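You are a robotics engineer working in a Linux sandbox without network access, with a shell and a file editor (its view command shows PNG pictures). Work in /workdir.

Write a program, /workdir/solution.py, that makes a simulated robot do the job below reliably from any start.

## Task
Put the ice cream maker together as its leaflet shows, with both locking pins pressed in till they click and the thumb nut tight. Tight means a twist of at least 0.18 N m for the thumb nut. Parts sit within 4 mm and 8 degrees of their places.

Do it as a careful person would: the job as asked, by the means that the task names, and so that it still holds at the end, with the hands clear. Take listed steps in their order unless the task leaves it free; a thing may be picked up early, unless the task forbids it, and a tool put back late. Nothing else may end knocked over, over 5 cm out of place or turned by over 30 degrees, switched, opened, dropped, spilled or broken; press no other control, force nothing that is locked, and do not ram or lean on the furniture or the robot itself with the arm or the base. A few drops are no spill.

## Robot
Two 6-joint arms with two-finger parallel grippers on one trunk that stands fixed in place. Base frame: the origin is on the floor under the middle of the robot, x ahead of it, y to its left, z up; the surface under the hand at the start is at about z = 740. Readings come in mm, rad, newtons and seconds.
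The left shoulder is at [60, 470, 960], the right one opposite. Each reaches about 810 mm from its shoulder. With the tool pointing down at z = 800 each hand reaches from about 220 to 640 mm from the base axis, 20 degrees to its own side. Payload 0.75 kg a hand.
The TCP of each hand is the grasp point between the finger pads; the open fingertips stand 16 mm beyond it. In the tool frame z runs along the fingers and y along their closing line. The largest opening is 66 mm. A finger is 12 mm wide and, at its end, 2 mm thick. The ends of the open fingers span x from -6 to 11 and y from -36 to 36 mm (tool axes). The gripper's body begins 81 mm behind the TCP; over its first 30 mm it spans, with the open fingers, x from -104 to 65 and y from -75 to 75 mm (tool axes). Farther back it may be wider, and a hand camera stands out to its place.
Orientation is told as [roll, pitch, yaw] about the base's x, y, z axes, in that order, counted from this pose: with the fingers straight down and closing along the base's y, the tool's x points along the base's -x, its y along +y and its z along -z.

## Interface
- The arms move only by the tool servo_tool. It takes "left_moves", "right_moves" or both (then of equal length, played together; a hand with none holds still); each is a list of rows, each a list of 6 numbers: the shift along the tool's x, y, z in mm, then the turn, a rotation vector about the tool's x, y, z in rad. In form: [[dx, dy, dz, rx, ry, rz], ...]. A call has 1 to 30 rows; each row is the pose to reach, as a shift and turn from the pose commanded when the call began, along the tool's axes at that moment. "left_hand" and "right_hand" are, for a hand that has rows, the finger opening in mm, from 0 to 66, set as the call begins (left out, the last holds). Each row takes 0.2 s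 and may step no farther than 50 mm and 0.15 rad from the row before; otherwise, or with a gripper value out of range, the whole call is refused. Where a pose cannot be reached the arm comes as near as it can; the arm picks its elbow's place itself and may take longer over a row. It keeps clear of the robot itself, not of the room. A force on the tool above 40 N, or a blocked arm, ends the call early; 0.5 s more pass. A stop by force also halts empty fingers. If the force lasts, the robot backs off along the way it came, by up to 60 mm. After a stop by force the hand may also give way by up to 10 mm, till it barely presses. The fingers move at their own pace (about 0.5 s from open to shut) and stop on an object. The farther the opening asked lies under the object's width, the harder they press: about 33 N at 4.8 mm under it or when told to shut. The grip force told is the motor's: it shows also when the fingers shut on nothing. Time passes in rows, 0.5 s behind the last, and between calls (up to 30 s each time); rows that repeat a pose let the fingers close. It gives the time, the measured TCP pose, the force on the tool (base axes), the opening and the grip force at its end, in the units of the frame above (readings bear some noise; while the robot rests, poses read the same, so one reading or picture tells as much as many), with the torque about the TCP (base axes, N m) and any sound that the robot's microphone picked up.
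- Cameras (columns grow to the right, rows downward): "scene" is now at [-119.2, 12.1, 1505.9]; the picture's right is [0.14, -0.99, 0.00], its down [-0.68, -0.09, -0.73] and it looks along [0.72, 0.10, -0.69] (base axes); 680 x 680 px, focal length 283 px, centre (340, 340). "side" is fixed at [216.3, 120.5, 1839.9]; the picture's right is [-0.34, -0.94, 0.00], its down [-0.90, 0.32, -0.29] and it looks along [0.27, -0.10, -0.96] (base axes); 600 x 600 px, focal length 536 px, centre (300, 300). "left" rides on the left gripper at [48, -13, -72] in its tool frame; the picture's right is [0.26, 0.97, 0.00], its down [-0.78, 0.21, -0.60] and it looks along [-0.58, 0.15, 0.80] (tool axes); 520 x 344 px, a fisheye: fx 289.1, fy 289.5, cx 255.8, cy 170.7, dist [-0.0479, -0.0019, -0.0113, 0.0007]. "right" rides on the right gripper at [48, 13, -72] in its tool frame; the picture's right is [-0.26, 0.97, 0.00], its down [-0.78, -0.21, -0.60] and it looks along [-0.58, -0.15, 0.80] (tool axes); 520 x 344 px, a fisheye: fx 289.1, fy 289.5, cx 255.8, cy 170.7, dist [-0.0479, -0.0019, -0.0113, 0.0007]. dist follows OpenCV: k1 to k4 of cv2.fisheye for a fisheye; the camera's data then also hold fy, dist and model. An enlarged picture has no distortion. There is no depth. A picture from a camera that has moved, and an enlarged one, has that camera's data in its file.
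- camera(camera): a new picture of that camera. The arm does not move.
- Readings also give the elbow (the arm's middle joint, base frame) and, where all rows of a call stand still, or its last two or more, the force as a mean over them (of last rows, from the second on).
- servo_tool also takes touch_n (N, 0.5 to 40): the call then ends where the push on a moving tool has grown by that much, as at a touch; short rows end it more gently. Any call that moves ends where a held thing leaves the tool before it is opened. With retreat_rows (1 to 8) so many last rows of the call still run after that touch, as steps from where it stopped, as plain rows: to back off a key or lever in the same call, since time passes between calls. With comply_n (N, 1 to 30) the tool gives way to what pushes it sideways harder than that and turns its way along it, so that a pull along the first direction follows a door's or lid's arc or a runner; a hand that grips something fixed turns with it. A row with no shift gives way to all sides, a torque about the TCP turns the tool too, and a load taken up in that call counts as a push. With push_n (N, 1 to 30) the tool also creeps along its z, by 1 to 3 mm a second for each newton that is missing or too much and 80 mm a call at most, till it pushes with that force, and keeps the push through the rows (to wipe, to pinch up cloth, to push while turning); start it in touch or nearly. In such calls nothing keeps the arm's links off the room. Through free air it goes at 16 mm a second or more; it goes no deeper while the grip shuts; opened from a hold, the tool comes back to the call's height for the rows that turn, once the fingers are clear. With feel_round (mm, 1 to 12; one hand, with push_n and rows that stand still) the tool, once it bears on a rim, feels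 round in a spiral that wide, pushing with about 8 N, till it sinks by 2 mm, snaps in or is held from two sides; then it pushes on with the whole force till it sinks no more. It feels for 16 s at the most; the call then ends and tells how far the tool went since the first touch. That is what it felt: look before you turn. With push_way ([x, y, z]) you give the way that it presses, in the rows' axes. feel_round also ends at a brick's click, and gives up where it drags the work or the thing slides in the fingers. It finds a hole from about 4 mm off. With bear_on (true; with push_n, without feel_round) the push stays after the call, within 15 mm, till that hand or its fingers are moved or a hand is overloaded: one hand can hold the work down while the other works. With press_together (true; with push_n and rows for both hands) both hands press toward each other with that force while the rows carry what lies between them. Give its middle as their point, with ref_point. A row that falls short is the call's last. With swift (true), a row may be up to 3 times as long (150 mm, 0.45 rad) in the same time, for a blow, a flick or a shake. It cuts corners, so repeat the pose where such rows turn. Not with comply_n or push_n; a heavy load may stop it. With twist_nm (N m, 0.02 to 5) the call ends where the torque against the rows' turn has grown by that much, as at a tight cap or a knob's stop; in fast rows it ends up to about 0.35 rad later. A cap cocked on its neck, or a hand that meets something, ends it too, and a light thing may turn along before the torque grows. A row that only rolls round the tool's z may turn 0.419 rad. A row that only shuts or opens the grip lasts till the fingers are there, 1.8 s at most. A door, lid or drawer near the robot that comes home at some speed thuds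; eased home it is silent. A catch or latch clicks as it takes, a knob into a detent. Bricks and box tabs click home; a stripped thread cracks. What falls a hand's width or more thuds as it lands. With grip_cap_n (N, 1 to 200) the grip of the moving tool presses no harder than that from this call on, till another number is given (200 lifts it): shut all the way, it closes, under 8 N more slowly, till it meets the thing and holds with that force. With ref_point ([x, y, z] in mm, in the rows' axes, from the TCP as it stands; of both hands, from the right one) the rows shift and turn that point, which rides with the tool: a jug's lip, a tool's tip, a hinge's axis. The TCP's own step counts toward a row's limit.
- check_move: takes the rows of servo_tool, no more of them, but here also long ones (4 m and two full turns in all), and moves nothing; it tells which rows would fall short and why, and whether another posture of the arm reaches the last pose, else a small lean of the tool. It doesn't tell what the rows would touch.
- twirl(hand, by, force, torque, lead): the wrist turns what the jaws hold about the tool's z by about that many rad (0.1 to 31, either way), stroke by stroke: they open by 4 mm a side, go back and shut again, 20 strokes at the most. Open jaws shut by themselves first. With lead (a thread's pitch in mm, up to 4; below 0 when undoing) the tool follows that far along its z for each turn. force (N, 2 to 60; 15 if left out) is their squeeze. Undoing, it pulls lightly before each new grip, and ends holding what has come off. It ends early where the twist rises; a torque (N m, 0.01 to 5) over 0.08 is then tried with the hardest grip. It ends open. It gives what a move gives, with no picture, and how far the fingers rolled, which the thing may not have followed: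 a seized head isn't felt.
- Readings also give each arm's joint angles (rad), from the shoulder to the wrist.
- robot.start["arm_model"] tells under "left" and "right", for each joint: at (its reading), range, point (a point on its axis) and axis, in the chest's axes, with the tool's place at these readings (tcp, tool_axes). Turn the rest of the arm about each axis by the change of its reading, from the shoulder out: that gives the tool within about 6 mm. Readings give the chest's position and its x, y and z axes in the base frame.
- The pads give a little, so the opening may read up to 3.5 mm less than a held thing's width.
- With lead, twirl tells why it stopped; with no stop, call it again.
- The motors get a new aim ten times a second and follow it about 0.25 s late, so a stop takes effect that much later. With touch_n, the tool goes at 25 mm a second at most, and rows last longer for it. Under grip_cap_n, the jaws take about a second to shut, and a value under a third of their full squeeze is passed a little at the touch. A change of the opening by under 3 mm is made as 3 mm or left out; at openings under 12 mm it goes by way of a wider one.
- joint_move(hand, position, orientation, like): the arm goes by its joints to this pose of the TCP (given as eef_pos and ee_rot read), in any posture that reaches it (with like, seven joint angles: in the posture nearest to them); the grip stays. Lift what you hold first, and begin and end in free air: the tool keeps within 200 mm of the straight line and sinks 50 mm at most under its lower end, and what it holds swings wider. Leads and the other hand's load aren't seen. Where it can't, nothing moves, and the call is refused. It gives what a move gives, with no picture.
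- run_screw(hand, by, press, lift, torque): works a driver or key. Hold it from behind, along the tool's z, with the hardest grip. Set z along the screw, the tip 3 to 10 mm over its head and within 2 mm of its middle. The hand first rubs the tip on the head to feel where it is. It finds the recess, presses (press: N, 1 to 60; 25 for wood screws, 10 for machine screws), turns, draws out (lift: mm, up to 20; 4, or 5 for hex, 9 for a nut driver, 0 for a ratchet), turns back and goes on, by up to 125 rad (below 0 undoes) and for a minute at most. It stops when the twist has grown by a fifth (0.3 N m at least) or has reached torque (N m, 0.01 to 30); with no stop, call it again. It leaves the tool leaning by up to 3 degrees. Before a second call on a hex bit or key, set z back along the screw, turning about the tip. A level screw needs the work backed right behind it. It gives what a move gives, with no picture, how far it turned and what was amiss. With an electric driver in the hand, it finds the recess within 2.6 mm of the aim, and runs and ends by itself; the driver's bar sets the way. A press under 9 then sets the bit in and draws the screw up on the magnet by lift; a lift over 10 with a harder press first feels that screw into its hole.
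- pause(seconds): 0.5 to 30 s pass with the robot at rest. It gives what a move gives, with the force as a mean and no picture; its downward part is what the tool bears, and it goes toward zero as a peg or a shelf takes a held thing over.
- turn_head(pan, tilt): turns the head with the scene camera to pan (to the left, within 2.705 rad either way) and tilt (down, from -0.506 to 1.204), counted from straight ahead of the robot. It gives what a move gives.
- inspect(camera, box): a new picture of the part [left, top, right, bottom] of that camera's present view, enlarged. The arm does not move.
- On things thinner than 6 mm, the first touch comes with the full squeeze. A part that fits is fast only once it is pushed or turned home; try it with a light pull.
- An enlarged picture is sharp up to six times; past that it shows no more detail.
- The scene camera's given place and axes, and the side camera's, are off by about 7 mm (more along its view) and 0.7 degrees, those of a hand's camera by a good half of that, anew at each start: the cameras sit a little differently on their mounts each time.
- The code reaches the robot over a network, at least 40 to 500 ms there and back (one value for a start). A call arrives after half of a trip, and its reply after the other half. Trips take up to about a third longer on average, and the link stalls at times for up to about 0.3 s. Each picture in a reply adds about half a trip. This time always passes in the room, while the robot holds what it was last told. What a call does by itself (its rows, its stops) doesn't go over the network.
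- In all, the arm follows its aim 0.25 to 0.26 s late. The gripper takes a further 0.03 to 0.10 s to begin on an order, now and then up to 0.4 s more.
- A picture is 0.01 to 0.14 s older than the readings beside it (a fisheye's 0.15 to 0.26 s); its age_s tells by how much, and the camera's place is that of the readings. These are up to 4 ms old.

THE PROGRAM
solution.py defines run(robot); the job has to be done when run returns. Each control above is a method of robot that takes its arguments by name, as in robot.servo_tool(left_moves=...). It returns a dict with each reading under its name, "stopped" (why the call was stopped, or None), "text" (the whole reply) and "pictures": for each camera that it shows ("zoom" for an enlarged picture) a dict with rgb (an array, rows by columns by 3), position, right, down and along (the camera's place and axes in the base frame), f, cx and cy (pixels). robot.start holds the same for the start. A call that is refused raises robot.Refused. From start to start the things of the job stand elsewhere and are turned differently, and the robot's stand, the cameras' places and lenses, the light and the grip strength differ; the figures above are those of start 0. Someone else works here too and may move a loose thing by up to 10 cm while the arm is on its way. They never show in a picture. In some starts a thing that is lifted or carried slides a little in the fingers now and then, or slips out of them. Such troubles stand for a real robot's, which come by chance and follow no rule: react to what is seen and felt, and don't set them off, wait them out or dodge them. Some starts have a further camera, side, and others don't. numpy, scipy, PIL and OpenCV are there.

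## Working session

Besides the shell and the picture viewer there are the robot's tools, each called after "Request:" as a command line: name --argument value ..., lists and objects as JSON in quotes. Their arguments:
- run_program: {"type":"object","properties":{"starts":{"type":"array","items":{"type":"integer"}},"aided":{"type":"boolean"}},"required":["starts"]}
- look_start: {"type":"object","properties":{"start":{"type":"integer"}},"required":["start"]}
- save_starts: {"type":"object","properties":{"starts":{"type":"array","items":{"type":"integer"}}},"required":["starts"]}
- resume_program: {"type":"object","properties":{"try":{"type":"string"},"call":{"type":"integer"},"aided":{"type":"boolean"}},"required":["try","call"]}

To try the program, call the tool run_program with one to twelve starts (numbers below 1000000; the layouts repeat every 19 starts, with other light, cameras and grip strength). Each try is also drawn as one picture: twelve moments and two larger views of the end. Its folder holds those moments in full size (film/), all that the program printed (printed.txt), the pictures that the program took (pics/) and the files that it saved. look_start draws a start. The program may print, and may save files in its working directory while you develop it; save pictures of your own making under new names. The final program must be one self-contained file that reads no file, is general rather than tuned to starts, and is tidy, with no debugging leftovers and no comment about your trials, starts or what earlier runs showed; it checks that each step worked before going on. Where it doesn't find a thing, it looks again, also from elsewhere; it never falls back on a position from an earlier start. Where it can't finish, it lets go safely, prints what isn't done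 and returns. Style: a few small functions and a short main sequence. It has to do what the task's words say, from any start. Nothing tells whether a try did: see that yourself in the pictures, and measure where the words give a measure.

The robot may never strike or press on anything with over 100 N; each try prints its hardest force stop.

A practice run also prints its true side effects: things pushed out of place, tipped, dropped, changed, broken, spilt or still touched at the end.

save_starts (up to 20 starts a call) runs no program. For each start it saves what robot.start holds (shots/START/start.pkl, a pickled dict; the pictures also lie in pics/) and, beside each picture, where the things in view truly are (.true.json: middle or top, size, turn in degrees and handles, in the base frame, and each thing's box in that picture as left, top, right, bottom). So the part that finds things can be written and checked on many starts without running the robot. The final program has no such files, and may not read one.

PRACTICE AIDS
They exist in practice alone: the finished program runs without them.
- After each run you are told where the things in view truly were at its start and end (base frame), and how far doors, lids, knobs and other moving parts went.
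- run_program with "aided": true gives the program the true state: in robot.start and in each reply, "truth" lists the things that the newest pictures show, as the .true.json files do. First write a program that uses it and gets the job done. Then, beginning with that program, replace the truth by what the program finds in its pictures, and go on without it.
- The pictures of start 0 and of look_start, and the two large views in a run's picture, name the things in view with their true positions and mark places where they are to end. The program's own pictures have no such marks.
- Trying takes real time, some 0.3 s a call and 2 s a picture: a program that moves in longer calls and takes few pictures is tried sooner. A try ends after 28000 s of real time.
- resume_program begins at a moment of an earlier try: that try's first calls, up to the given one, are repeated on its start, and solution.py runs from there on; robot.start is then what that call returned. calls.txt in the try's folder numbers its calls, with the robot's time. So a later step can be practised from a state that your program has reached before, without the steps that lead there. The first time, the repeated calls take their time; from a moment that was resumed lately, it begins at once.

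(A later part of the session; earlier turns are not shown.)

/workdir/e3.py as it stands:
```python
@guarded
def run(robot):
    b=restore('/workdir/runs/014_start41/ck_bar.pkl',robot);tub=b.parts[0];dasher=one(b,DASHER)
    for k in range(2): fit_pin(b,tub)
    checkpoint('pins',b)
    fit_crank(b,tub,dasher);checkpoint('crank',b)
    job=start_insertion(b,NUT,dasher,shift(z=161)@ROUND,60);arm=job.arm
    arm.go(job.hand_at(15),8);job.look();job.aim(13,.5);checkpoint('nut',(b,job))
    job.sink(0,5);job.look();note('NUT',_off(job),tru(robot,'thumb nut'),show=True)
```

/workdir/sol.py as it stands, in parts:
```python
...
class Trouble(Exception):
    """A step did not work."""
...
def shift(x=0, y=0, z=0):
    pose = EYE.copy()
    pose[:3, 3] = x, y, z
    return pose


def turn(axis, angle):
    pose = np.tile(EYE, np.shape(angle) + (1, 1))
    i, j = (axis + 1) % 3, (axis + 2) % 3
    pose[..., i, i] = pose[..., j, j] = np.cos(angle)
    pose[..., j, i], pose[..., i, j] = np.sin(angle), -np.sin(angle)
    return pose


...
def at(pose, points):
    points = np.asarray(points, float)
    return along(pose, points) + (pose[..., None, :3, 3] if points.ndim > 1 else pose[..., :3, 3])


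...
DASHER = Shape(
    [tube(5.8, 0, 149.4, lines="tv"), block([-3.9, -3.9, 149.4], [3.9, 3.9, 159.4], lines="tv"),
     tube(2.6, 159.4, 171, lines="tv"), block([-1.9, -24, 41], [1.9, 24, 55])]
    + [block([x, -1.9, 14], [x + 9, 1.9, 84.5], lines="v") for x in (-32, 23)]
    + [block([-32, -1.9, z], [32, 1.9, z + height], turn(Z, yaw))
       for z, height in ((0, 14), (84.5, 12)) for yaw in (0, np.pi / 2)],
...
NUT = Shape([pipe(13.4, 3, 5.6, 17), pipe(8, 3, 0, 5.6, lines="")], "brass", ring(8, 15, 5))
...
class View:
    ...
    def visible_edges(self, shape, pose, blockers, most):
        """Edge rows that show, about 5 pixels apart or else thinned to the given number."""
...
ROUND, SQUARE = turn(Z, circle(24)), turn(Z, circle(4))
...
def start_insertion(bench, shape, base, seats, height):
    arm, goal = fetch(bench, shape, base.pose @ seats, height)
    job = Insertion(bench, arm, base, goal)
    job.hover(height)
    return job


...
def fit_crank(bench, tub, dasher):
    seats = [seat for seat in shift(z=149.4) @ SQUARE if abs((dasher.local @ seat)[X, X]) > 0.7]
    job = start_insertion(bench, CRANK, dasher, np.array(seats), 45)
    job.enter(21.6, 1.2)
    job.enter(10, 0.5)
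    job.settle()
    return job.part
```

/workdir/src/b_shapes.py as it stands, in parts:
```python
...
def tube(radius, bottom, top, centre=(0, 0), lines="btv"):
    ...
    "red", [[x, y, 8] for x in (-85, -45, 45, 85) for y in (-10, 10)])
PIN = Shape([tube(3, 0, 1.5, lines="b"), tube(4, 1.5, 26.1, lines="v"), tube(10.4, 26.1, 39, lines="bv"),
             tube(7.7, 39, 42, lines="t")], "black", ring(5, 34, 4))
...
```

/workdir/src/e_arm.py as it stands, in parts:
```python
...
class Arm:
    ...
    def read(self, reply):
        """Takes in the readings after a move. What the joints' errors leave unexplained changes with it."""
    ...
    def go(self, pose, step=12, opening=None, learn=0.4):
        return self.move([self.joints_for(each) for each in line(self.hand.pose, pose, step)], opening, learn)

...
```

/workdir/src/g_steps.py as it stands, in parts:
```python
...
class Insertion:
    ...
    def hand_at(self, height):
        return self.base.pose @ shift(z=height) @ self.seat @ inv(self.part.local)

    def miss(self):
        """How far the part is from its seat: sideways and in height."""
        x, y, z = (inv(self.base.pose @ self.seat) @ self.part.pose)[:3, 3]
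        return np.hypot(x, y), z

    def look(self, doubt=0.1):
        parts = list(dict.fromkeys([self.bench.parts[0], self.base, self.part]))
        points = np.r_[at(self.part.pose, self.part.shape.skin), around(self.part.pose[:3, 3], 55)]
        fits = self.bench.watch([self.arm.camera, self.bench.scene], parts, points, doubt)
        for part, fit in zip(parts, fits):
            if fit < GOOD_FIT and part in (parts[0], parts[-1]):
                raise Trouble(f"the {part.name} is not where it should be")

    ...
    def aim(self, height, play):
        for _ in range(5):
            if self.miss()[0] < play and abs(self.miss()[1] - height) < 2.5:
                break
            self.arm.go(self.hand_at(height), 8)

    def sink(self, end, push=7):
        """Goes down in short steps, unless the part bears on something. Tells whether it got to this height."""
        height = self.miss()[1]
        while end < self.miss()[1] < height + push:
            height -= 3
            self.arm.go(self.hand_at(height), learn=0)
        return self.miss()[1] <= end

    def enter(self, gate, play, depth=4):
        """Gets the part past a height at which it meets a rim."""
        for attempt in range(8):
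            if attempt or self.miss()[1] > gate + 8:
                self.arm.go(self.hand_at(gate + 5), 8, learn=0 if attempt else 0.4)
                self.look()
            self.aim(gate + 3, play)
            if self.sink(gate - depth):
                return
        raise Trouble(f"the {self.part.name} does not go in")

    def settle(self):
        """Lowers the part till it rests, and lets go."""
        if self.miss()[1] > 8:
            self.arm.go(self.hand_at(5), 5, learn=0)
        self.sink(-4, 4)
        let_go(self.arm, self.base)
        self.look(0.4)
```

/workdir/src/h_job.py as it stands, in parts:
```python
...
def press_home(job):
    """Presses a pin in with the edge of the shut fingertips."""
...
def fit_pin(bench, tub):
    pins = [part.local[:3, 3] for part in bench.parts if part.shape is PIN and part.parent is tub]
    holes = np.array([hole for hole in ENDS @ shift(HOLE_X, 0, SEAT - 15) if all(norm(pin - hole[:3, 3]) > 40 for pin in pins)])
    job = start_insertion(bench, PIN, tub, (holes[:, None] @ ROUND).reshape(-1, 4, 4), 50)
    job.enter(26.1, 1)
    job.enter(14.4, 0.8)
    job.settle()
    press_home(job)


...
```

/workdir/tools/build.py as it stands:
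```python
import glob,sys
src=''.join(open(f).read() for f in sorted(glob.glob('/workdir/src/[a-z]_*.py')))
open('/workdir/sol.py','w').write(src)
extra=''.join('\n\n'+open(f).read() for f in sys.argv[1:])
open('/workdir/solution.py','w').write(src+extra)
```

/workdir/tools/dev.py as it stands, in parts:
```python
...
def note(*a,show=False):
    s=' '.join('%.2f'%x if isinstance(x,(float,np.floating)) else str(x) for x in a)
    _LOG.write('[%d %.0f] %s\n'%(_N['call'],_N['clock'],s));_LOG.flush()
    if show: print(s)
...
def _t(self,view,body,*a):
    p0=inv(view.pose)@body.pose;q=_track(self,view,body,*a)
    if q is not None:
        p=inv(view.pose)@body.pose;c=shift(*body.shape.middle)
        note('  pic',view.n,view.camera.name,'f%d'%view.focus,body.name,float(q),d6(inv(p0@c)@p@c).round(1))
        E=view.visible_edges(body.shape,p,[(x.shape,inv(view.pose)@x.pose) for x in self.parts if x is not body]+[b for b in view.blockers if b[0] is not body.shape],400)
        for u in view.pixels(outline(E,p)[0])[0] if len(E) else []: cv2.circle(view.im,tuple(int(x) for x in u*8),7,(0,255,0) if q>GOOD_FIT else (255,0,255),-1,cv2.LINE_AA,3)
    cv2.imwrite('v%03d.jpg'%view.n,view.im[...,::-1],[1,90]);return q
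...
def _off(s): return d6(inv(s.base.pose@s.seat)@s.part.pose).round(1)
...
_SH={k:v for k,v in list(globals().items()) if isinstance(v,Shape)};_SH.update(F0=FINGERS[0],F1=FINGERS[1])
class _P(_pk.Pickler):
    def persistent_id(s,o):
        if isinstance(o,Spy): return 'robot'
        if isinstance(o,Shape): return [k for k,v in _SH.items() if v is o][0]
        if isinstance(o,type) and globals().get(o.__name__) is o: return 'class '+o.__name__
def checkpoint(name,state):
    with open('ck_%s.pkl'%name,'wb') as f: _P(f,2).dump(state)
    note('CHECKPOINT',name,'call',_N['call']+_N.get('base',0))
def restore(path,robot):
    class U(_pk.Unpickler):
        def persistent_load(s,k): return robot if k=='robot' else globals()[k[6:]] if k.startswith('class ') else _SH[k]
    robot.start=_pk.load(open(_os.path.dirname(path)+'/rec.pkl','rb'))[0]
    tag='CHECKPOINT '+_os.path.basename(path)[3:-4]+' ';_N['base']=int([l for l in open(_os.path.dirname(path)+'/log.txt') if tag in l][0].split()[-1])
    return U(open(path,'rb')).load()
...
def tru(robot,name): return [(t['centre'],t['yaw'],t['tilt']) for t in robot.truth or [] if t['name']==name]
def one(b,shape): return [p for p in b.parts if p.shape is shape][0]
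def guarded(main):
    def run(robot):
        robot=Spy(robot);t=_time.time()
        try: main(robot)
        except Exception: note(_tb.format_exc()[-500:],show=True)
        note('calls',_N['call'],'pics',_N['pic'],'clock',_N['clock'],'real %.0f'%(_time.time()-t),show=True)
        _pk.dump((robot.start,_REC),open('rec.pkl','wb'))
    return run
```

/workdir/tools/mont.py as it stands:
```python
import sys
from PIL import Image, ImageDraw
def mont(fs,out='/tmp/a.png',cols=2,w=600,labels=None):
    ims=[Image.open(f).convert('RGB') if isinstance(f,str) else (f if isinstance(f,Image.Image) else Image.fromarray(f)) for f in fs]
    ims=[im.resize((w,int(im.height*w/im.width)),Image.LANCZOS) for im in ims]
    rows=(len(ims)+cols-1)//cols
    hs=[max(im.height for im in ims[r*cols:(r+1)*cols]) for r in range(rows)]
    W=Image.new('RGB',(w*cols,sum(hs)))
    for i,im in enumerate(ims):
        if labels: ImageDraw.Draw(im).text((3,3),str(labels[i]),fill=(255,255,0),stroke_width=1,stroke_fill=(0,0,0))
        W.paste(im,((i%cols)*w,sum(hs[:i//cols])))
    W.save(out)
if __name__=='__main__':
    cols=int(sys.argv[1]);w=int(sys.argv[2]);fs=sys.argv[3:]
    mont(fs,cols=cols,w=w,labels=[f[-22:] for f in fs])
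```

View /tmp/a.png

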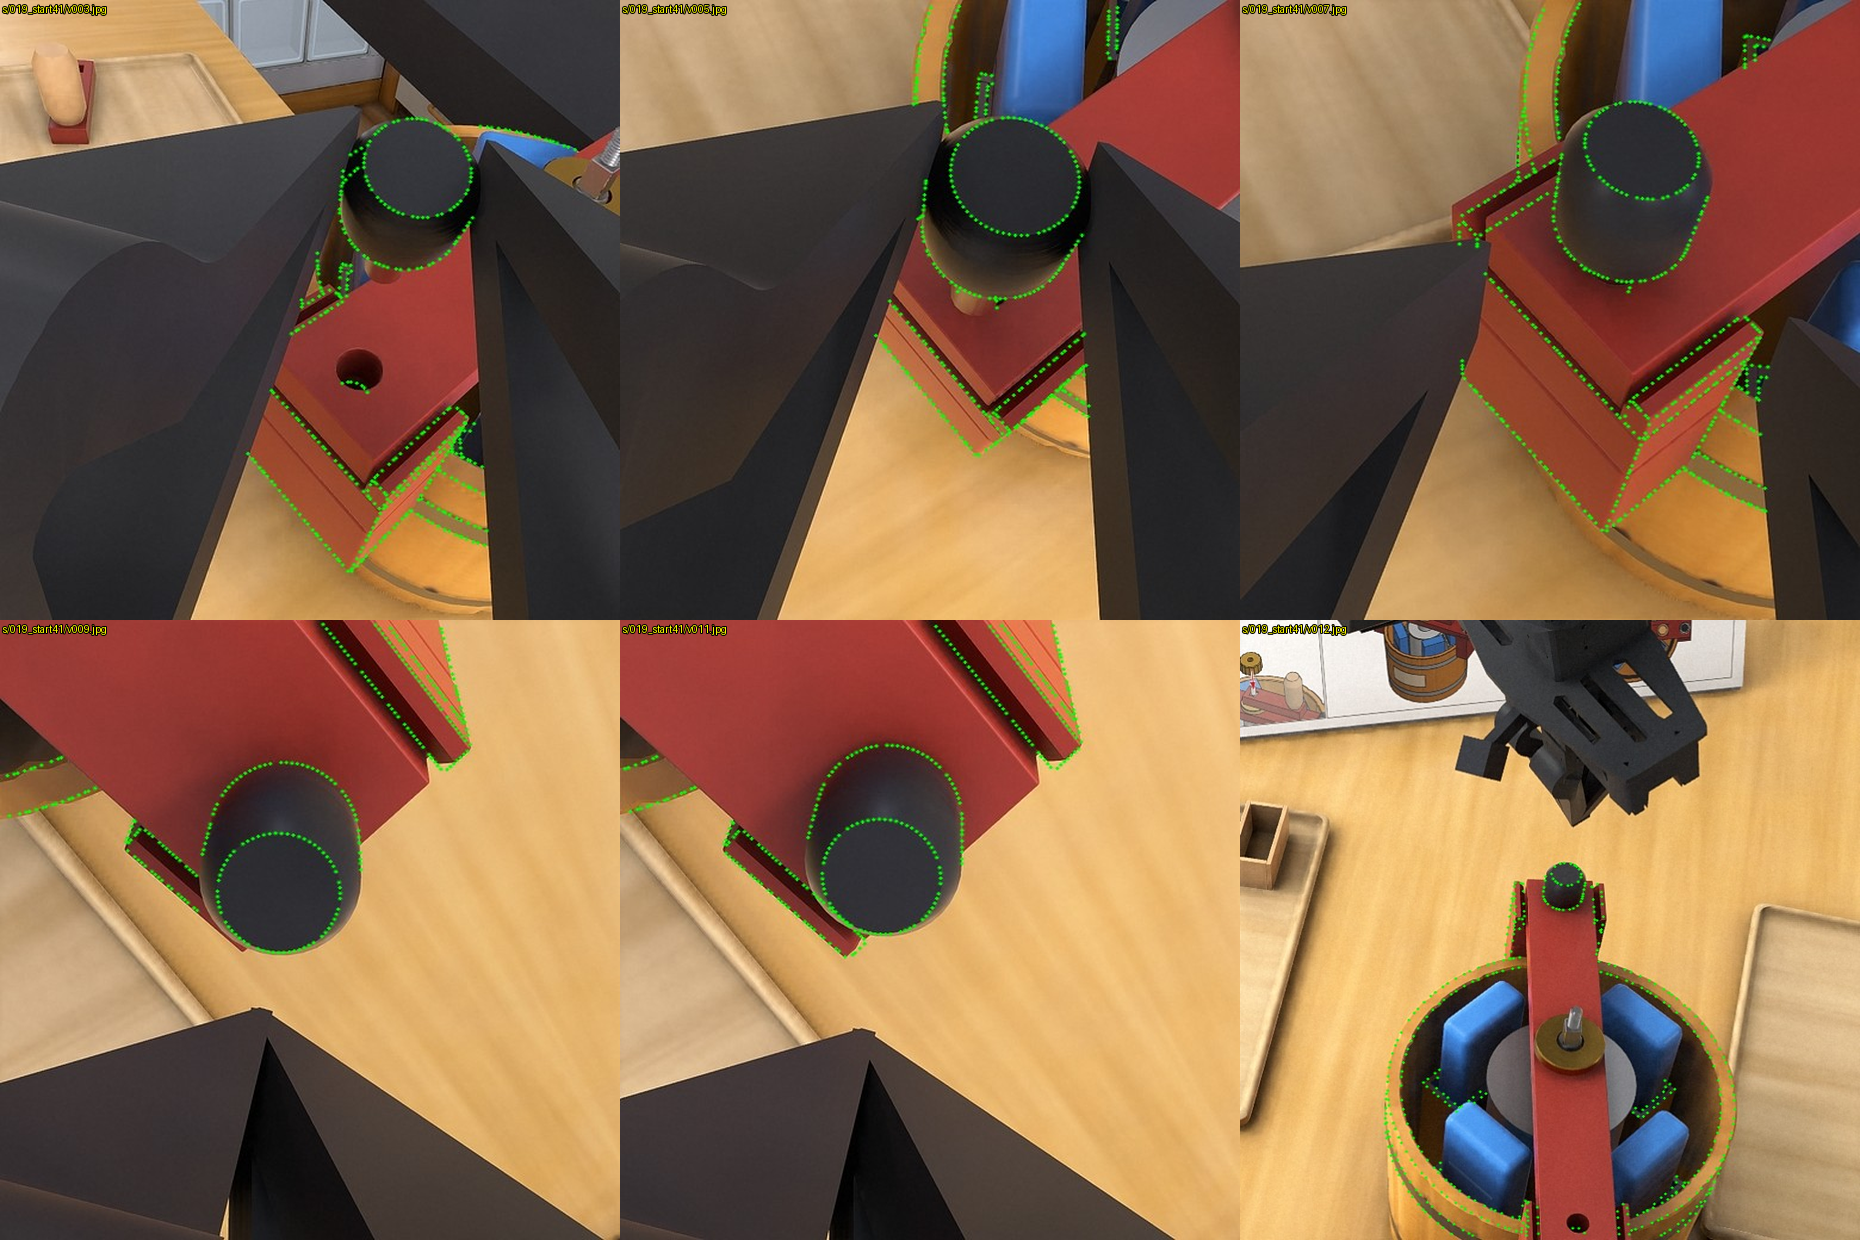

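```bash
cd /workdir; grep 'pic.*tub' runs/014_start41/log.txt | sed -n 8,22p | cut -c1-110;  grep 'pic.*left.*tub' runs/014_start42/log.txt | sed -n 4,9p | cut -c1-110; python3 tools/mont.py 2 800 runs/014_start41/v01[23].jpg runs/014_start42/v01[23].jpg
```

```text
[30 112]   pic 13 right f484 tub 0.67 [ 0.  -0.1 -0.   0.  -0.1  0. ]
[40 132]   pic 14 right f481 tub 0.71 [ 2.  -1.1 -1.5  0.1 -0.2 -0.3]
[40 132]   pic 15 scene f1607 tub 0.86 [ 1.6 -1.3  0.1 -0.2  0.1  0.1]
[50 153]   pic 18 right f378 tub 0.65 [-0.9  0.8 -0.2 -0.   0.   0.2]
[50 153]   pic 19 scene f1621 tub 0.79 [ 0.4 -0.9  0.2  0.   0.  -0.2]
[53 158]   pic 20 right f383 tub 0.63 [ 0.   0.3  0.2 -0.  -0.   0.2]
[53 158]   pic 21 scene f1607 tub 0.81 [-0.2 -0.2  0.1  0.   0.  -0.1]
[59 167]   pic 22 right f383 tub 0.79 [ 0.   0.2 -1.1 -0.   0.   0.1]
[59 167]   pic 23 scene f1621 tub 0.81 [-0.2 -0.1  0.1  0.  -0.  -0.1]
[73 189]   pic 24 right f623 tub 0.72 [ 0.2  0.6 -0.6  0.1 -0.1 -0. ]
[73 189]   pic 25 scene f1621 tub 0.82 [ 0.  -0.4  0.1  0.  -0.   0.1]
[87 224]   pic 28 left f468 tub 0.69 [-0.1  1.1 -0.7  0.1  0.1 -0.2]
[87 224]   pic 29 scene f1607 tub 0.80 [-0.1 -0.6  0.   0.   0.   0.1]
[90 229]   pic 30 left f468 tub 0.58 [ 0.1  0.1 -0.7  0.1  0.1 -0.1]
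[90 229]   pic 31 scene f1621 tub 0.81 [ 0.  -0.   0.1 -0.  -0.   0.1]
[29 126]   pic 13 left f478 tub 0.66 [-0.3  0.3 -0.1  0.   0.1  0.2]
[36 142]   pic 14 left f477 tub 0.69 [-0.6 -2.2 -0.2  0.1  0.1  0.3]
[82 251]   pic 28 left f467 tub 0.67 [-0.4 -1.4  0.7 -0.1 -0.1 -0.5]
[85 257]   pic 30 left f467 tub 0.64 [-0.2  0.3 -0.2  0.1 -0.  -0.9]
[100 286]   pic 32 left f543 tub 0.72 [-0.5 -1.4  1.2 -0.1 -0.1  0.6]
[110 313]   pic 36 left f468 tub 0.73 [-1.2 -0.2  0.7 -0.  -0.1  0.3]
```

View /tmp/a.png

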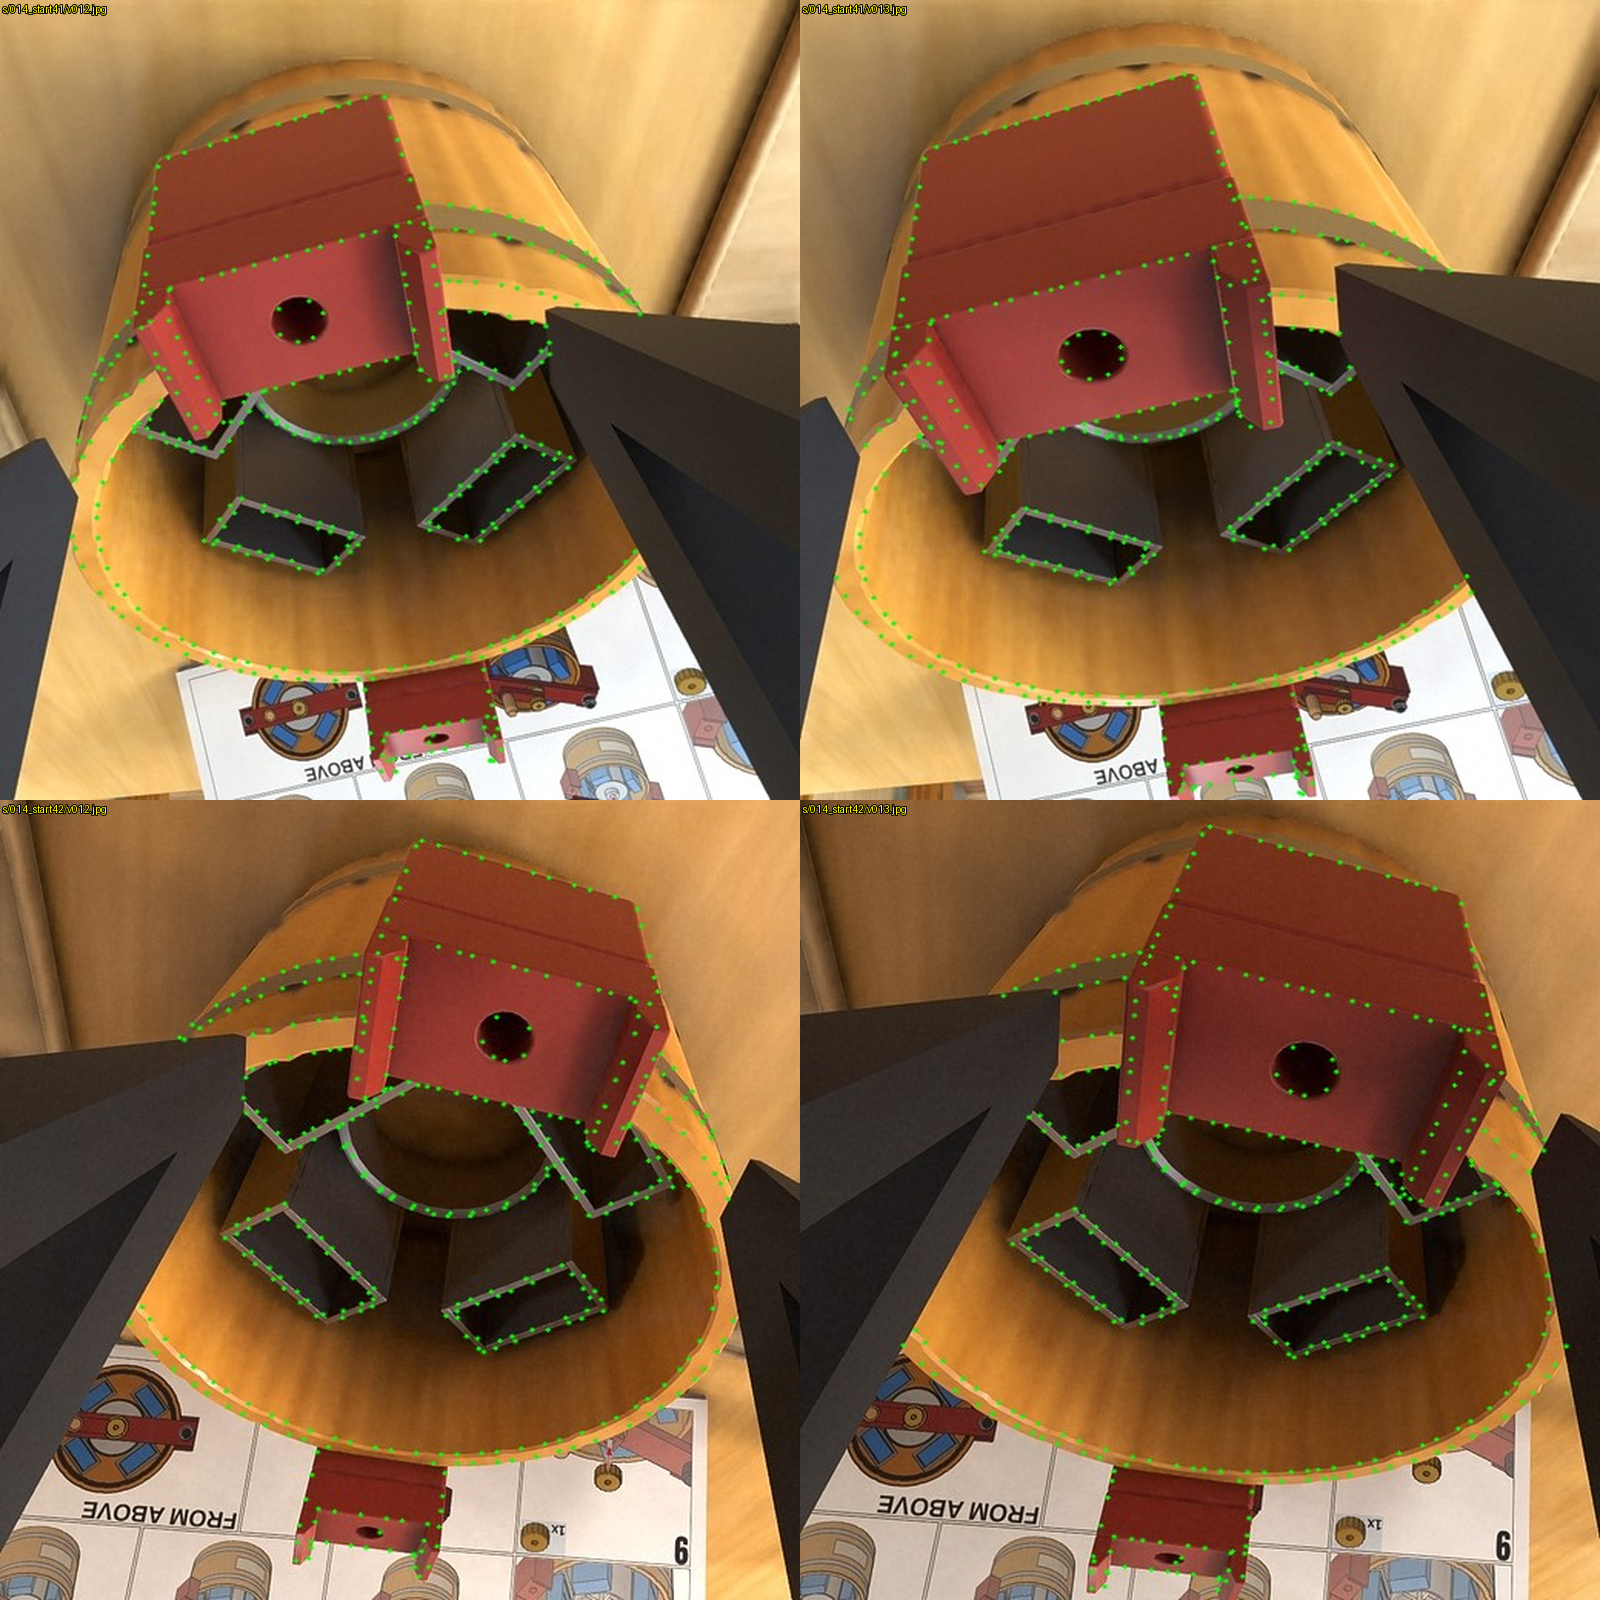

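```bash
cd /workdir; python3 - <<'E'
s=open('src/b_shapes.py').read()
s=s.replace('''tube(3, 0, 1.5, lines="b"), tube(4, 1.5, 26.1, lines="v")''','''tube(3, 0, 1, lines="b"), tube(4, 1, 26.1, lines="bv")''')
open('src/b_shapes.py','w').write(s)
s=open('src/g_steps.py').read()
a=s.index("    def enter(");b=s.index("    def settle(")
s=s[:a]+'''    def enter(self, gate, play, depth=4):
        """Gets the part past a height at which it meets a rim, trying round the aim if it bears there."""
        seat = self.seat
        for attempt in range(12):
            if attempt or self.miss()[1] > gate + 8:
                self.arm.go(self.hand_at(gate + 6), 8)
                self.look()
            self.seat = shift(*at(turn(Z, 2.4 * attempt), [0.5 * np.sqrt(max(0, attempt - 1)), 0, 0])) @ seat
            self.aim(gate + 4, play)
            if self.sink(gate - depth):
                return
        raise Trouble(f"the {self.part.name} does not go in")

'''+s[b:]
s=s.replace("def sink(self, end, push=7)","def sink(self, end, push=5.5)")
open('src/g_steps.py','w').write(s)
s=open('src/h_job.py').read()
s=s.replace('''    job.enter(26.1, 1)
    job.enter(14.4, 0.8)
    job.settle()
    press_home(job)''','''    seat = job.seat
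    job.enter(26.7, 0.8)
    job.enter(15, 0.6, 3)
    job.settle()
    job.seat = seat
    press_home(job)''')
open('src/h_job.py','w').write(s)
s=open('tools/dev.py').read()
s=s.replace("        E=view.visible_edges(body.shape,p,[(x.shape,inv(view.pose)@x.pose) for x in self.parts if x is not body]+[b for b in view.blockers if b[0] is not body.shape],400)",
"""        B=[(x.shape,inv(view.pose)@x.pose) for x in self.parts if x is not body]+[b for b in view.blockers if b[0] is not body.shape]
        E=view.visible_edges(body.shape,p,B,400);_TR.append((view.n,view.camera.name,_SN[body.shape],q,p,[(_SN[a],c) for a,c in B]))""")
s=s.replace("_REC=[]","_REC=[];_TR=[]")
s=s.replace("class _P(","_SN={v:k for k,v in _SH.items()}\nclass _P(")
s=s.replace("open('rec.pkl','wb'))","open('rec.pkl','wb'));_pk.dump(_TR,open('tracks.pkl','wb'))")
open('tools/dev.py','w').write(s)
E
grep -n CHECK runs/019_start41/log.txt;  sed -i 's/    for k in range(2): fit_pin(b,tub)/    fit_pin(b,tub);checkpoint("pin1",b);fit_pin(b,tub)/' e3.py; python3 tools/build.py tools/dev.py e3.py
```

```text
(no output)
```

Request:
resume_program --try "014_start41" --call 303 --aided true

```text
start 41: the program ran to its end; ended at 853 s after 114 calls; force stops 0; side effects: none; picture: runs/020_start41/film.png
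truly, at the start (base frame, mm): ice cream tub middle [500.0, 34.0, 818.0], turned 11.0 degrees; ice pack middle [431.0, 318.0, 808.0], turned -105.0 degrees; ice pack middle [496.0, 390.0, 808.0], turned 99.0 degrees; ice pack middle [555.0, 275.0, 808.0], turned 0.0 degrees; ice pack middle [555.0, 215.0, 808.0], turned 0.0 degrees; cream can middle [482.0, -202.0, 803.0], turned 2.0 degrees; dasher middle [646.0, -259.0, 825.0], turned -128.0 degrees; cream can lid middle [385.0, -169.0, 757.0], turned -93.0 degrees; cross bar middle [333.0, 396.0, 760.0], turned -72.0 degrees; hand crank middle [402.0, -316.0, 775.0], turned 70.0 degrees; locking pin middle [475.0, 322.0, 757.0], turned -123.0 degrees; locking pin middle [609.0, 367.0, 753.0], turned -14.0 degrees; thumb nut middle [438.0, 262.0, 754.0], turned 91.0 degrees; ice pack tray middle [470.0, 305.0, 755.0], turned -90.0 degrees; cream can tray middle [441.0, -237.0, 753.0], turned -93.0 degrees
truly, at the end (base frame, mm): ice cream tub middle [318.0, -5.0, 818.0], turned 10.0 degrees; ice pack middle [350.0, 41.0, 816.0], turned -36.0 degrees; ice pack middle [273.0, 26.0, 816.0], turned 55.0 degrees; ice pack middle [364.0, -39.0, 816.0], turned 55.0 degrees; ice pack middle [284.0, -51.0, 816.0], turned -35.0 degrees; cream can middle [318.0, -4.0, 811.0], turned 31.0 degrees; dasher middle [318.0, -4.0, 843.0], turned -81.0 degrees; cream can lid middle [318.0, -4.0, 873.0], turned -76.0 degrees; cross bar middle [318.0, -4.0, 896.0], turned -170.0 degrees; hand crank middle [402.0, -316.0, 775.0], turned 70.0 degrees; locking pin middle [326.0, -177.0, 756.0], turned -97.0 degrees; locking pin middle [416.0, 12.0, 894.0], turned 27.0 degrees; thumb nut middle [437.0, 264.0, 754.0], turned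 92.0 degrees; cream can tray middle [441.0, -237.0, 753.0], turned -93.0 degrees
SEATED locking pin [ 1.1 -0.3 10.1 -0.4 -0.8 -0. ]
Trouble: the left arm stopped: stopped in row 3 (left hand): the held thing left the tool; the commanded pose is now the measured one
File "solution.py", line 1362, in _m
    r=_move(self,path,*a,**k);T=self.chain(path[-1])[-1];H=self.chain(self.joints)[-1]
  File "solution.py", line 663, in move
    reply = self.send(commands + commands[-1:] * 2 + [reached - slack], opening)
  File "solution.py", line 648, in send
    raise Trouble(f"the {self.name} arm stopped: {reply['stopped']}")
<run_path>.Trouble: the left arm stopped: stopped in row 3 (left hand): the held thing left the tool; the commanded pose is now the measured one

calls 114 pics 26 clock 852.60 real 527
```

```bash
cd /workdir; sed -n '/CHECKPOINT pin1/,$p' runs/020_start41/log.txt | grep -v 'pic.*tub' | cut -c1-170 | head -90; python3 tools/mont.py 3 560 runs/020_start41/v01[357].jpg runs/020_start41/v02[135].jpg
```

```text
[67 761] CHECKPOINT pin1 call 370
[67 761] plan left locking pin cost 16.51 w 20.60 30.60 pitch 60 q [-0.65  1.05  1.11  0.66  1.65  2.6 ] [-1.63  0.62  1.52  1.14  1.27  1.08] 7.0s
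[69 779]   move left 29 [485. 261. 803.] err [0.2 1.7 2. ] w 30.90
[70 779]   pic 15 left f716 locking pin 0.73 [ 4.8  2.2 13.8  0.4  4.  -0.1]
[71 782]   move left 3 [496. 275. 778.] err [-0.4 -1.2  0.7] w 30.90
[72 782]   pic 16 left f972 locking pin 0.80 [ 0.  -0.1  0.7  0.5 -1.2 -0. ]
[73 785]   move left 4 [498. 289. 773.] err [ 2.4 -4.4  7.7] w 30.30
[74 787]   move left 2 [498. 289. 772.] err [ 2.4 -4.6  7.5] w 29.90
[75 789]   move left 2 [498. 289. 773.] err [ 2.5 -4.3  7.9] w 30.30
[76 791]   move left 2 [498. 290. 772.] err [ 2.4 -4.2  7.4] w 29.80
[77 792] grip left 0 17.50 32.90 [-1.3, -0.2, 9.3]
[78 795]   move left 3 [499. 291. 798.] err [ 0.9 -1.  -1.3] w 17.20
[79 802]   move left 24 [199. -16. 962.] err [ 0.6  1.  -0.3] w 17.20
[81 802]   pic 17 left f496 locking pin 0.69 [-0.3  9.9  5.4  0.4 -0.3  1.9]
[81 802] LOOK locking pin [-2.5 10.  55.4  0.5 -0.3  1.5] base [312.7  -9.1 739.8  -0.1  -0.3   9.2] hand [ 18.2   0.1 -37.2 -62.7 -34.6 108. ]
[82 807]   move left 4 [190. -21. 941.] err [-0.1  0.1  1.1] w 17.20
[84 807]   pic 19 left f488 locking pin 0.73 [ 0.   0.1 -0.1  0.   0.1  0. ]
[84 807] LOOK locking pin [-0.8 -0.8 33.2 -0.1 -0.1  0.6] base [312.8  -9.1 739.8  -0.1  -0.3   8.8] hand [ 18.2   0.  -37.3 -62.7 -34.6 107.9]
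[85 811]   move left 1 [190. -21. 936.] err [-0.4 -0.5 -1.2] w 17.20
[85 811] AIM locking pin (30.7, 0.8) [ 0.2 -0.5 29.5  0.1  0.2 -0.2]
[86 812]   move left 1 [190. -21. 935.] err [-0.4 -0.6  1.5] w 17.20
[87 814]   move left 1 [190. -22. 934.] err [ 0.2 -1.2  3.8] w 16.80
[88 815]   move left 1 [190. -22. 934.] err [ 0.2 -1.1  6.6] w 16.80
[88 815] SINK locking pin (22.7,) False [ 1.5 -0.1 27.3  0.1 -0.6 -0.1]
[89 817]   move left 1 [190. -20. 940.] err [-0.1  0.7  0.8] w 16.80
[91 817]   pic 21 left f488 locking pin 0.75 [ 0.   0.2 -0.2 -0.9  0.8  0. ]
[91 817] LOOK locking pin [-2.6 -0.4 33.1 -1.   0.7  0.1] base [312.7  -9.1 739.8  -0.1  -0.3   8.8] hand [ 18.5  -0.1 -37.1 -64.1 -35.  107.3]
[92 821]   move left 1 [189. -23. 939.] err [-0.  -2.   2.1] w 16.70
[93 822]   move left 1 [190. -20. 937.] err [ 0.3  0.3 -0.3] w 16.70
[93 822] AIM locking pin (30.7, 0.8) [-0.2  0.5 30.4  0.1  0.1 -0.1]
[94 824]   move left 1 [190. -20. 934.] err [ 0.1  0.5 -0.1] w 16.70
[95 825]   move left 1 [190. -21. 934.] err [ 0.5 -0.3  2.8] w 16.70
[96 827]   move left 1 [190. -21. 934.] err [ 0.6 -0.3  5.7] w 16.70
[96 827] SINK locking pin (22.7,) False [ 1.   0.5 27.3  0.  -0.7 -0.1]
[97 828]   move left 1 [189. -20. 939.] err [-0.2  1.1 -0.3] w 16.70
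[99 828]   pic 23 left f487 locking pin 0.78 [-0.  -0.  -0.1 -0.9  0.6 -0. ]
[99 828] LOOK locking pin [-2.5 -0.5 32.2 -1.   0.5  0. ] base [312.7  -9.2 739.8  -0.1  -0.3   8.8] hand [ 18.8  -0.1 -36.7 -65.1 -35.6 106.8]
[100 832]   move left 1 [189. -22. 938.] err [-0.4 -0.7  1.3] w 16.70
[101 834]   move left 1 [189. -20. 937.] err [-0.1  0.7  0.6] w 16.70
[102 835]   move left 1 [189. -21. 938.] err [-0.2  0.6  0.7] w 16.70
[102 835] AIM locking pin (30.7, 0.8) [-0.7  0.2 31.4  0.   0.1  0.2]
[103 836]   move left 1 [189. -22. 934.] err [-0.4 -0.5 -0.9] w 16.70
[104 838]   move left 1 [189. -21. 933.] err [-0.1 -0.4  1.6] w 16.70
[105 840]   move left 1 [190. -22. 933.] err [ 0.3 -0.8  4.5] w 16.50
[106 841]   move left 1 [190. -22. 933.] err [ 0.7 -0.9  7.3] w 16.50
[106 841] SINK locking pin (22.7,) False [ 1.4  0.4 26.8  0.1 -0.6  0. ]
[107 843]   move left 1 [189. -21. 939.] err [-0.1  0.1  0.4] w 16.30
[109 843]   pic 25 left f487 locking pin 0.76 [ 0.1  0.1 -0.  -1.   0.4 -0. ]
[109 843]   pic 26 scene f1607 locking pin 0.93 [ 0.  0.  0.  0. -0.  0.]
[109 843] LOOK locking pin [-2.1 -0.4 32.8 -0.9  0.5 -0.2] base [312.7  -9.2 739.7  -0.1  -0.3   9. ] hand [ 19.   -0.1 -36.5 -66.1 -36.3 106.4]
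[110 846]   move left 1 [188. -22. 937.] err [-0.9 -1.6  0.6] w 16.30
[111 848]   move left 1 [189. -20. 936.] err [-0.2  0.  -0.7] w 16.30
[111 848] AIM locking pin (30.7, 0.8) [-0.2 -0.2 29.9 -0.   0.2 -0.2]
[112 850]   move left 1 [189. -21. 933.] err [-0.3 -0.   0.4] w 16.30
[113 851]   move left 1 [189. -21. 929.] err [ 0.1 -0.1 -0.4] w 16.00
[114 853] TEXT servo_tool ["left joints allow a turn about the tool's z of: [1.92, -4.014]", 'stopped in row 3 (left hand): the held thing left the tool; the commanded po
[114 853] Trouble: the left arm stopped: stopped in row 3 (left hand): the held thing left the tool; the commanded pose is now the measured one
[114 853] TROUBLE in sink the left arm stopped: stopped in row 3 (left hand): the held thing left the tool; the commanded pose is now the measured one
[114 853] File "solution.py", line 1362, in _m
    r=_move(self,path,*a,**k);T=self.chain(path[-1])[-1];H=self.chain(self.joints)[-1]
  File "solution.py", line 663, in move
    reply = self.send(commands + commands[-1:] * 2 + [reached - slack], opening)
  File "solution.py", line 648, in send
    raise Trouble(f"the {self.name} arm stopped: {reply['stopped']}")
<run_path>.Trouble: the left arm stopped: stopped in row 3 (left hand): the held thing left the tool; the commanded pose is now the measured one

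[114 853] calls 114 pics 26 clock 852.60 real 527
```

View /tmp/a.png

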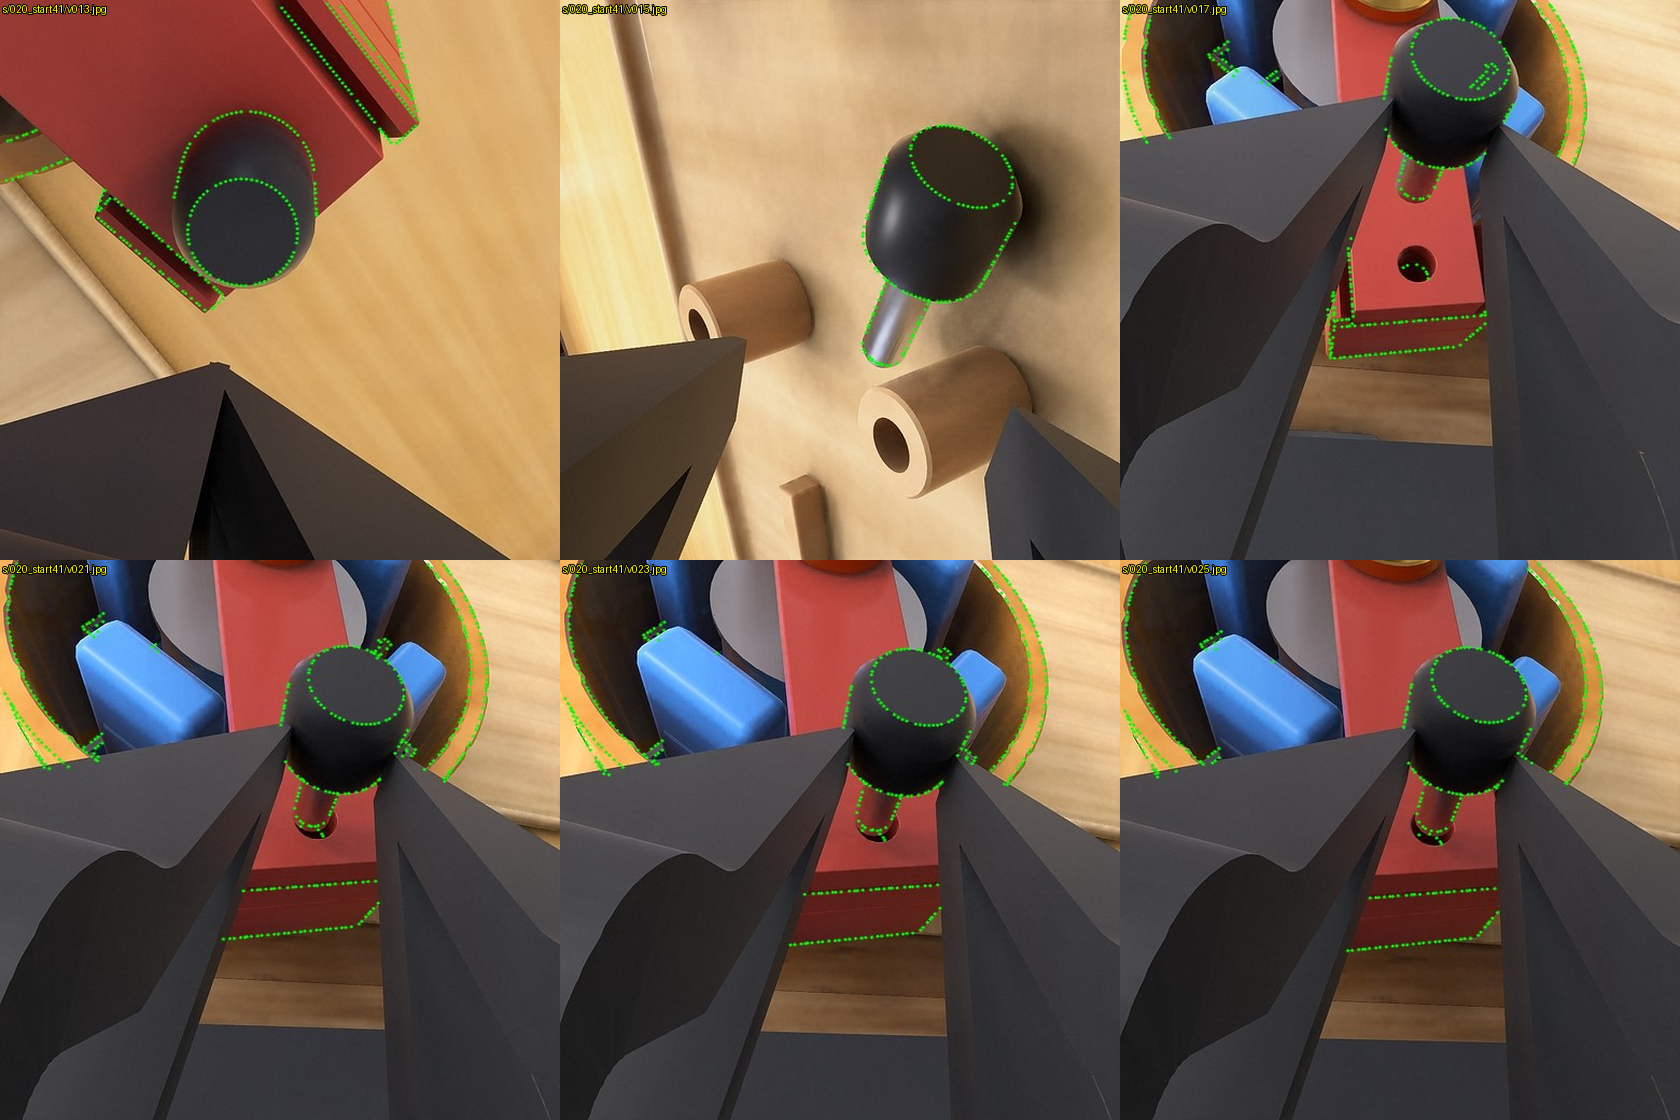

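```bash
cd /workdir; cat > e3.py <<'E'
@guarded
def run(robot):
    b=restore('/workdir/runs/020_start41/ck_pin1.pkl',robot);tub=b.parts[0];dasher=one(b,DASHER)
    fit_crank(b,tub,dasher);checkpoint('crank',b)
    job=start_insertion(b,NUT,dasher,shift(z=161)@ROUND,60);arm=job.arm
    arm.go(job.hand_at(16),8);job.look();job.aim(14,.5);job.look();job.aim(14,.5);checkpoint('nut',(b,job))
    job.sink(0,5);job.look();note('NUT',_off(job),tru(robot,'thumb nut'),show=True)
E
python3 tools/build.py tools/dev.py e3.py
```

```text
(no output)
```

Request:
resume_program --try "020_start41" --call 370 --aided true

```text
start 41: the program ran to its end; ended at 880 s after 62 calls; force stops 0; side effects: ic nut is still touched; picture: runs/021_start41/film.png
truly, at the start (base frame, mm): ice cream tub middle [500.0, 34.0, 818.0], turned 11.0 degrees; ice pack middle [431.0, 318.0, 808.0], turned -105.0 degrees; ice pack middle [496.0, 390.0, 808.0], turned 99.0 degrees; ice pack middle [555.0, 275.0, 808.0], turned 0.0 degrees; ice pack middle [555.0, 215.0, 808.0], turned 0.0 degrees; cream can middle [482.0, -202.0, 803.0], turned 2.0 degrees; dasher middle [646.0, -259.0, 825.0], turned -128.0 degrees; cream can lid middle [385.0, -169.0, 757.0], turned -93.0 degrees; cross bar middle [333.0, 396.0, 760.0], turned -72.0 degrees; hand crank middle [402.0, -316.0, 775.0], turned 70.0 degrees; locking pin middle [475.0, 322.0, 757.0], turned -123.0 degrees; locking pin middle [609.0, 367.0, 753.0], turned -14.0 degrees; thumb nut middle [438.0, 262.0, 754.0], turned 91.0 degrees; ice pack tray middle [470.0, 305.0, 755.0], turned -90.0 degrees; cream can tray middle [441.0, -237.0, 753.0], turned -93.0 degrees
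truly, at the end (base frame, mm): ice cream tub middle [318.0, -5.0, 818.0], turned 10.0 degrees; ice pack middle [350.0, 41.0, 816.0], turned -36.0 degrees; ice pack middle [273.0, 26.0, 816.0], turned 55.0 degrees; ice pack middle [364.0, -39.0, 816.0], turned 55.0 degrees; ice pack middle [284.0, -51.0, 816.0], turned -35.0 degrees; cream can middle [318.0, -4.0, 811.0], turned 31.0 degrees; dasher middle [319.0, -4.0, 844.0], turned -81.0 degrees; cream can lid middle [318.0, -4.0, 873.0], turned -76.0 degrees; cross bar middle [318.0, -4.0, 896.0], turned -170.0 degrees; hand crank middle [288.0, -10.0, 933.0], turned -171.0 degrees; locking pin middle [488.0, 313.0, 757.0], turned -123.0 degrees; locking pin middle [416.0, 12.0, 894.0], turned 27.0 degrees; thumb nut middle [319.0, -5.0, 932.0], turned 13.0 degrees; cream can tray middle [441.0, -237.0, 753.0], turned -93.0 degrees; ice pack tray middle [469.0, 305.0, 755.0], turned -90.0 degrees
SEATED crank [-3.5 -0.2 -0.1 -0.1  3.9 -1.2]
NUT [-1.2  0.7  4.3  0.2 -0.9  0. ] [([319.0, -5.0, 932.0], 13.0, 0)]
calls 62 pics 18 clock 878.80 real 312
```

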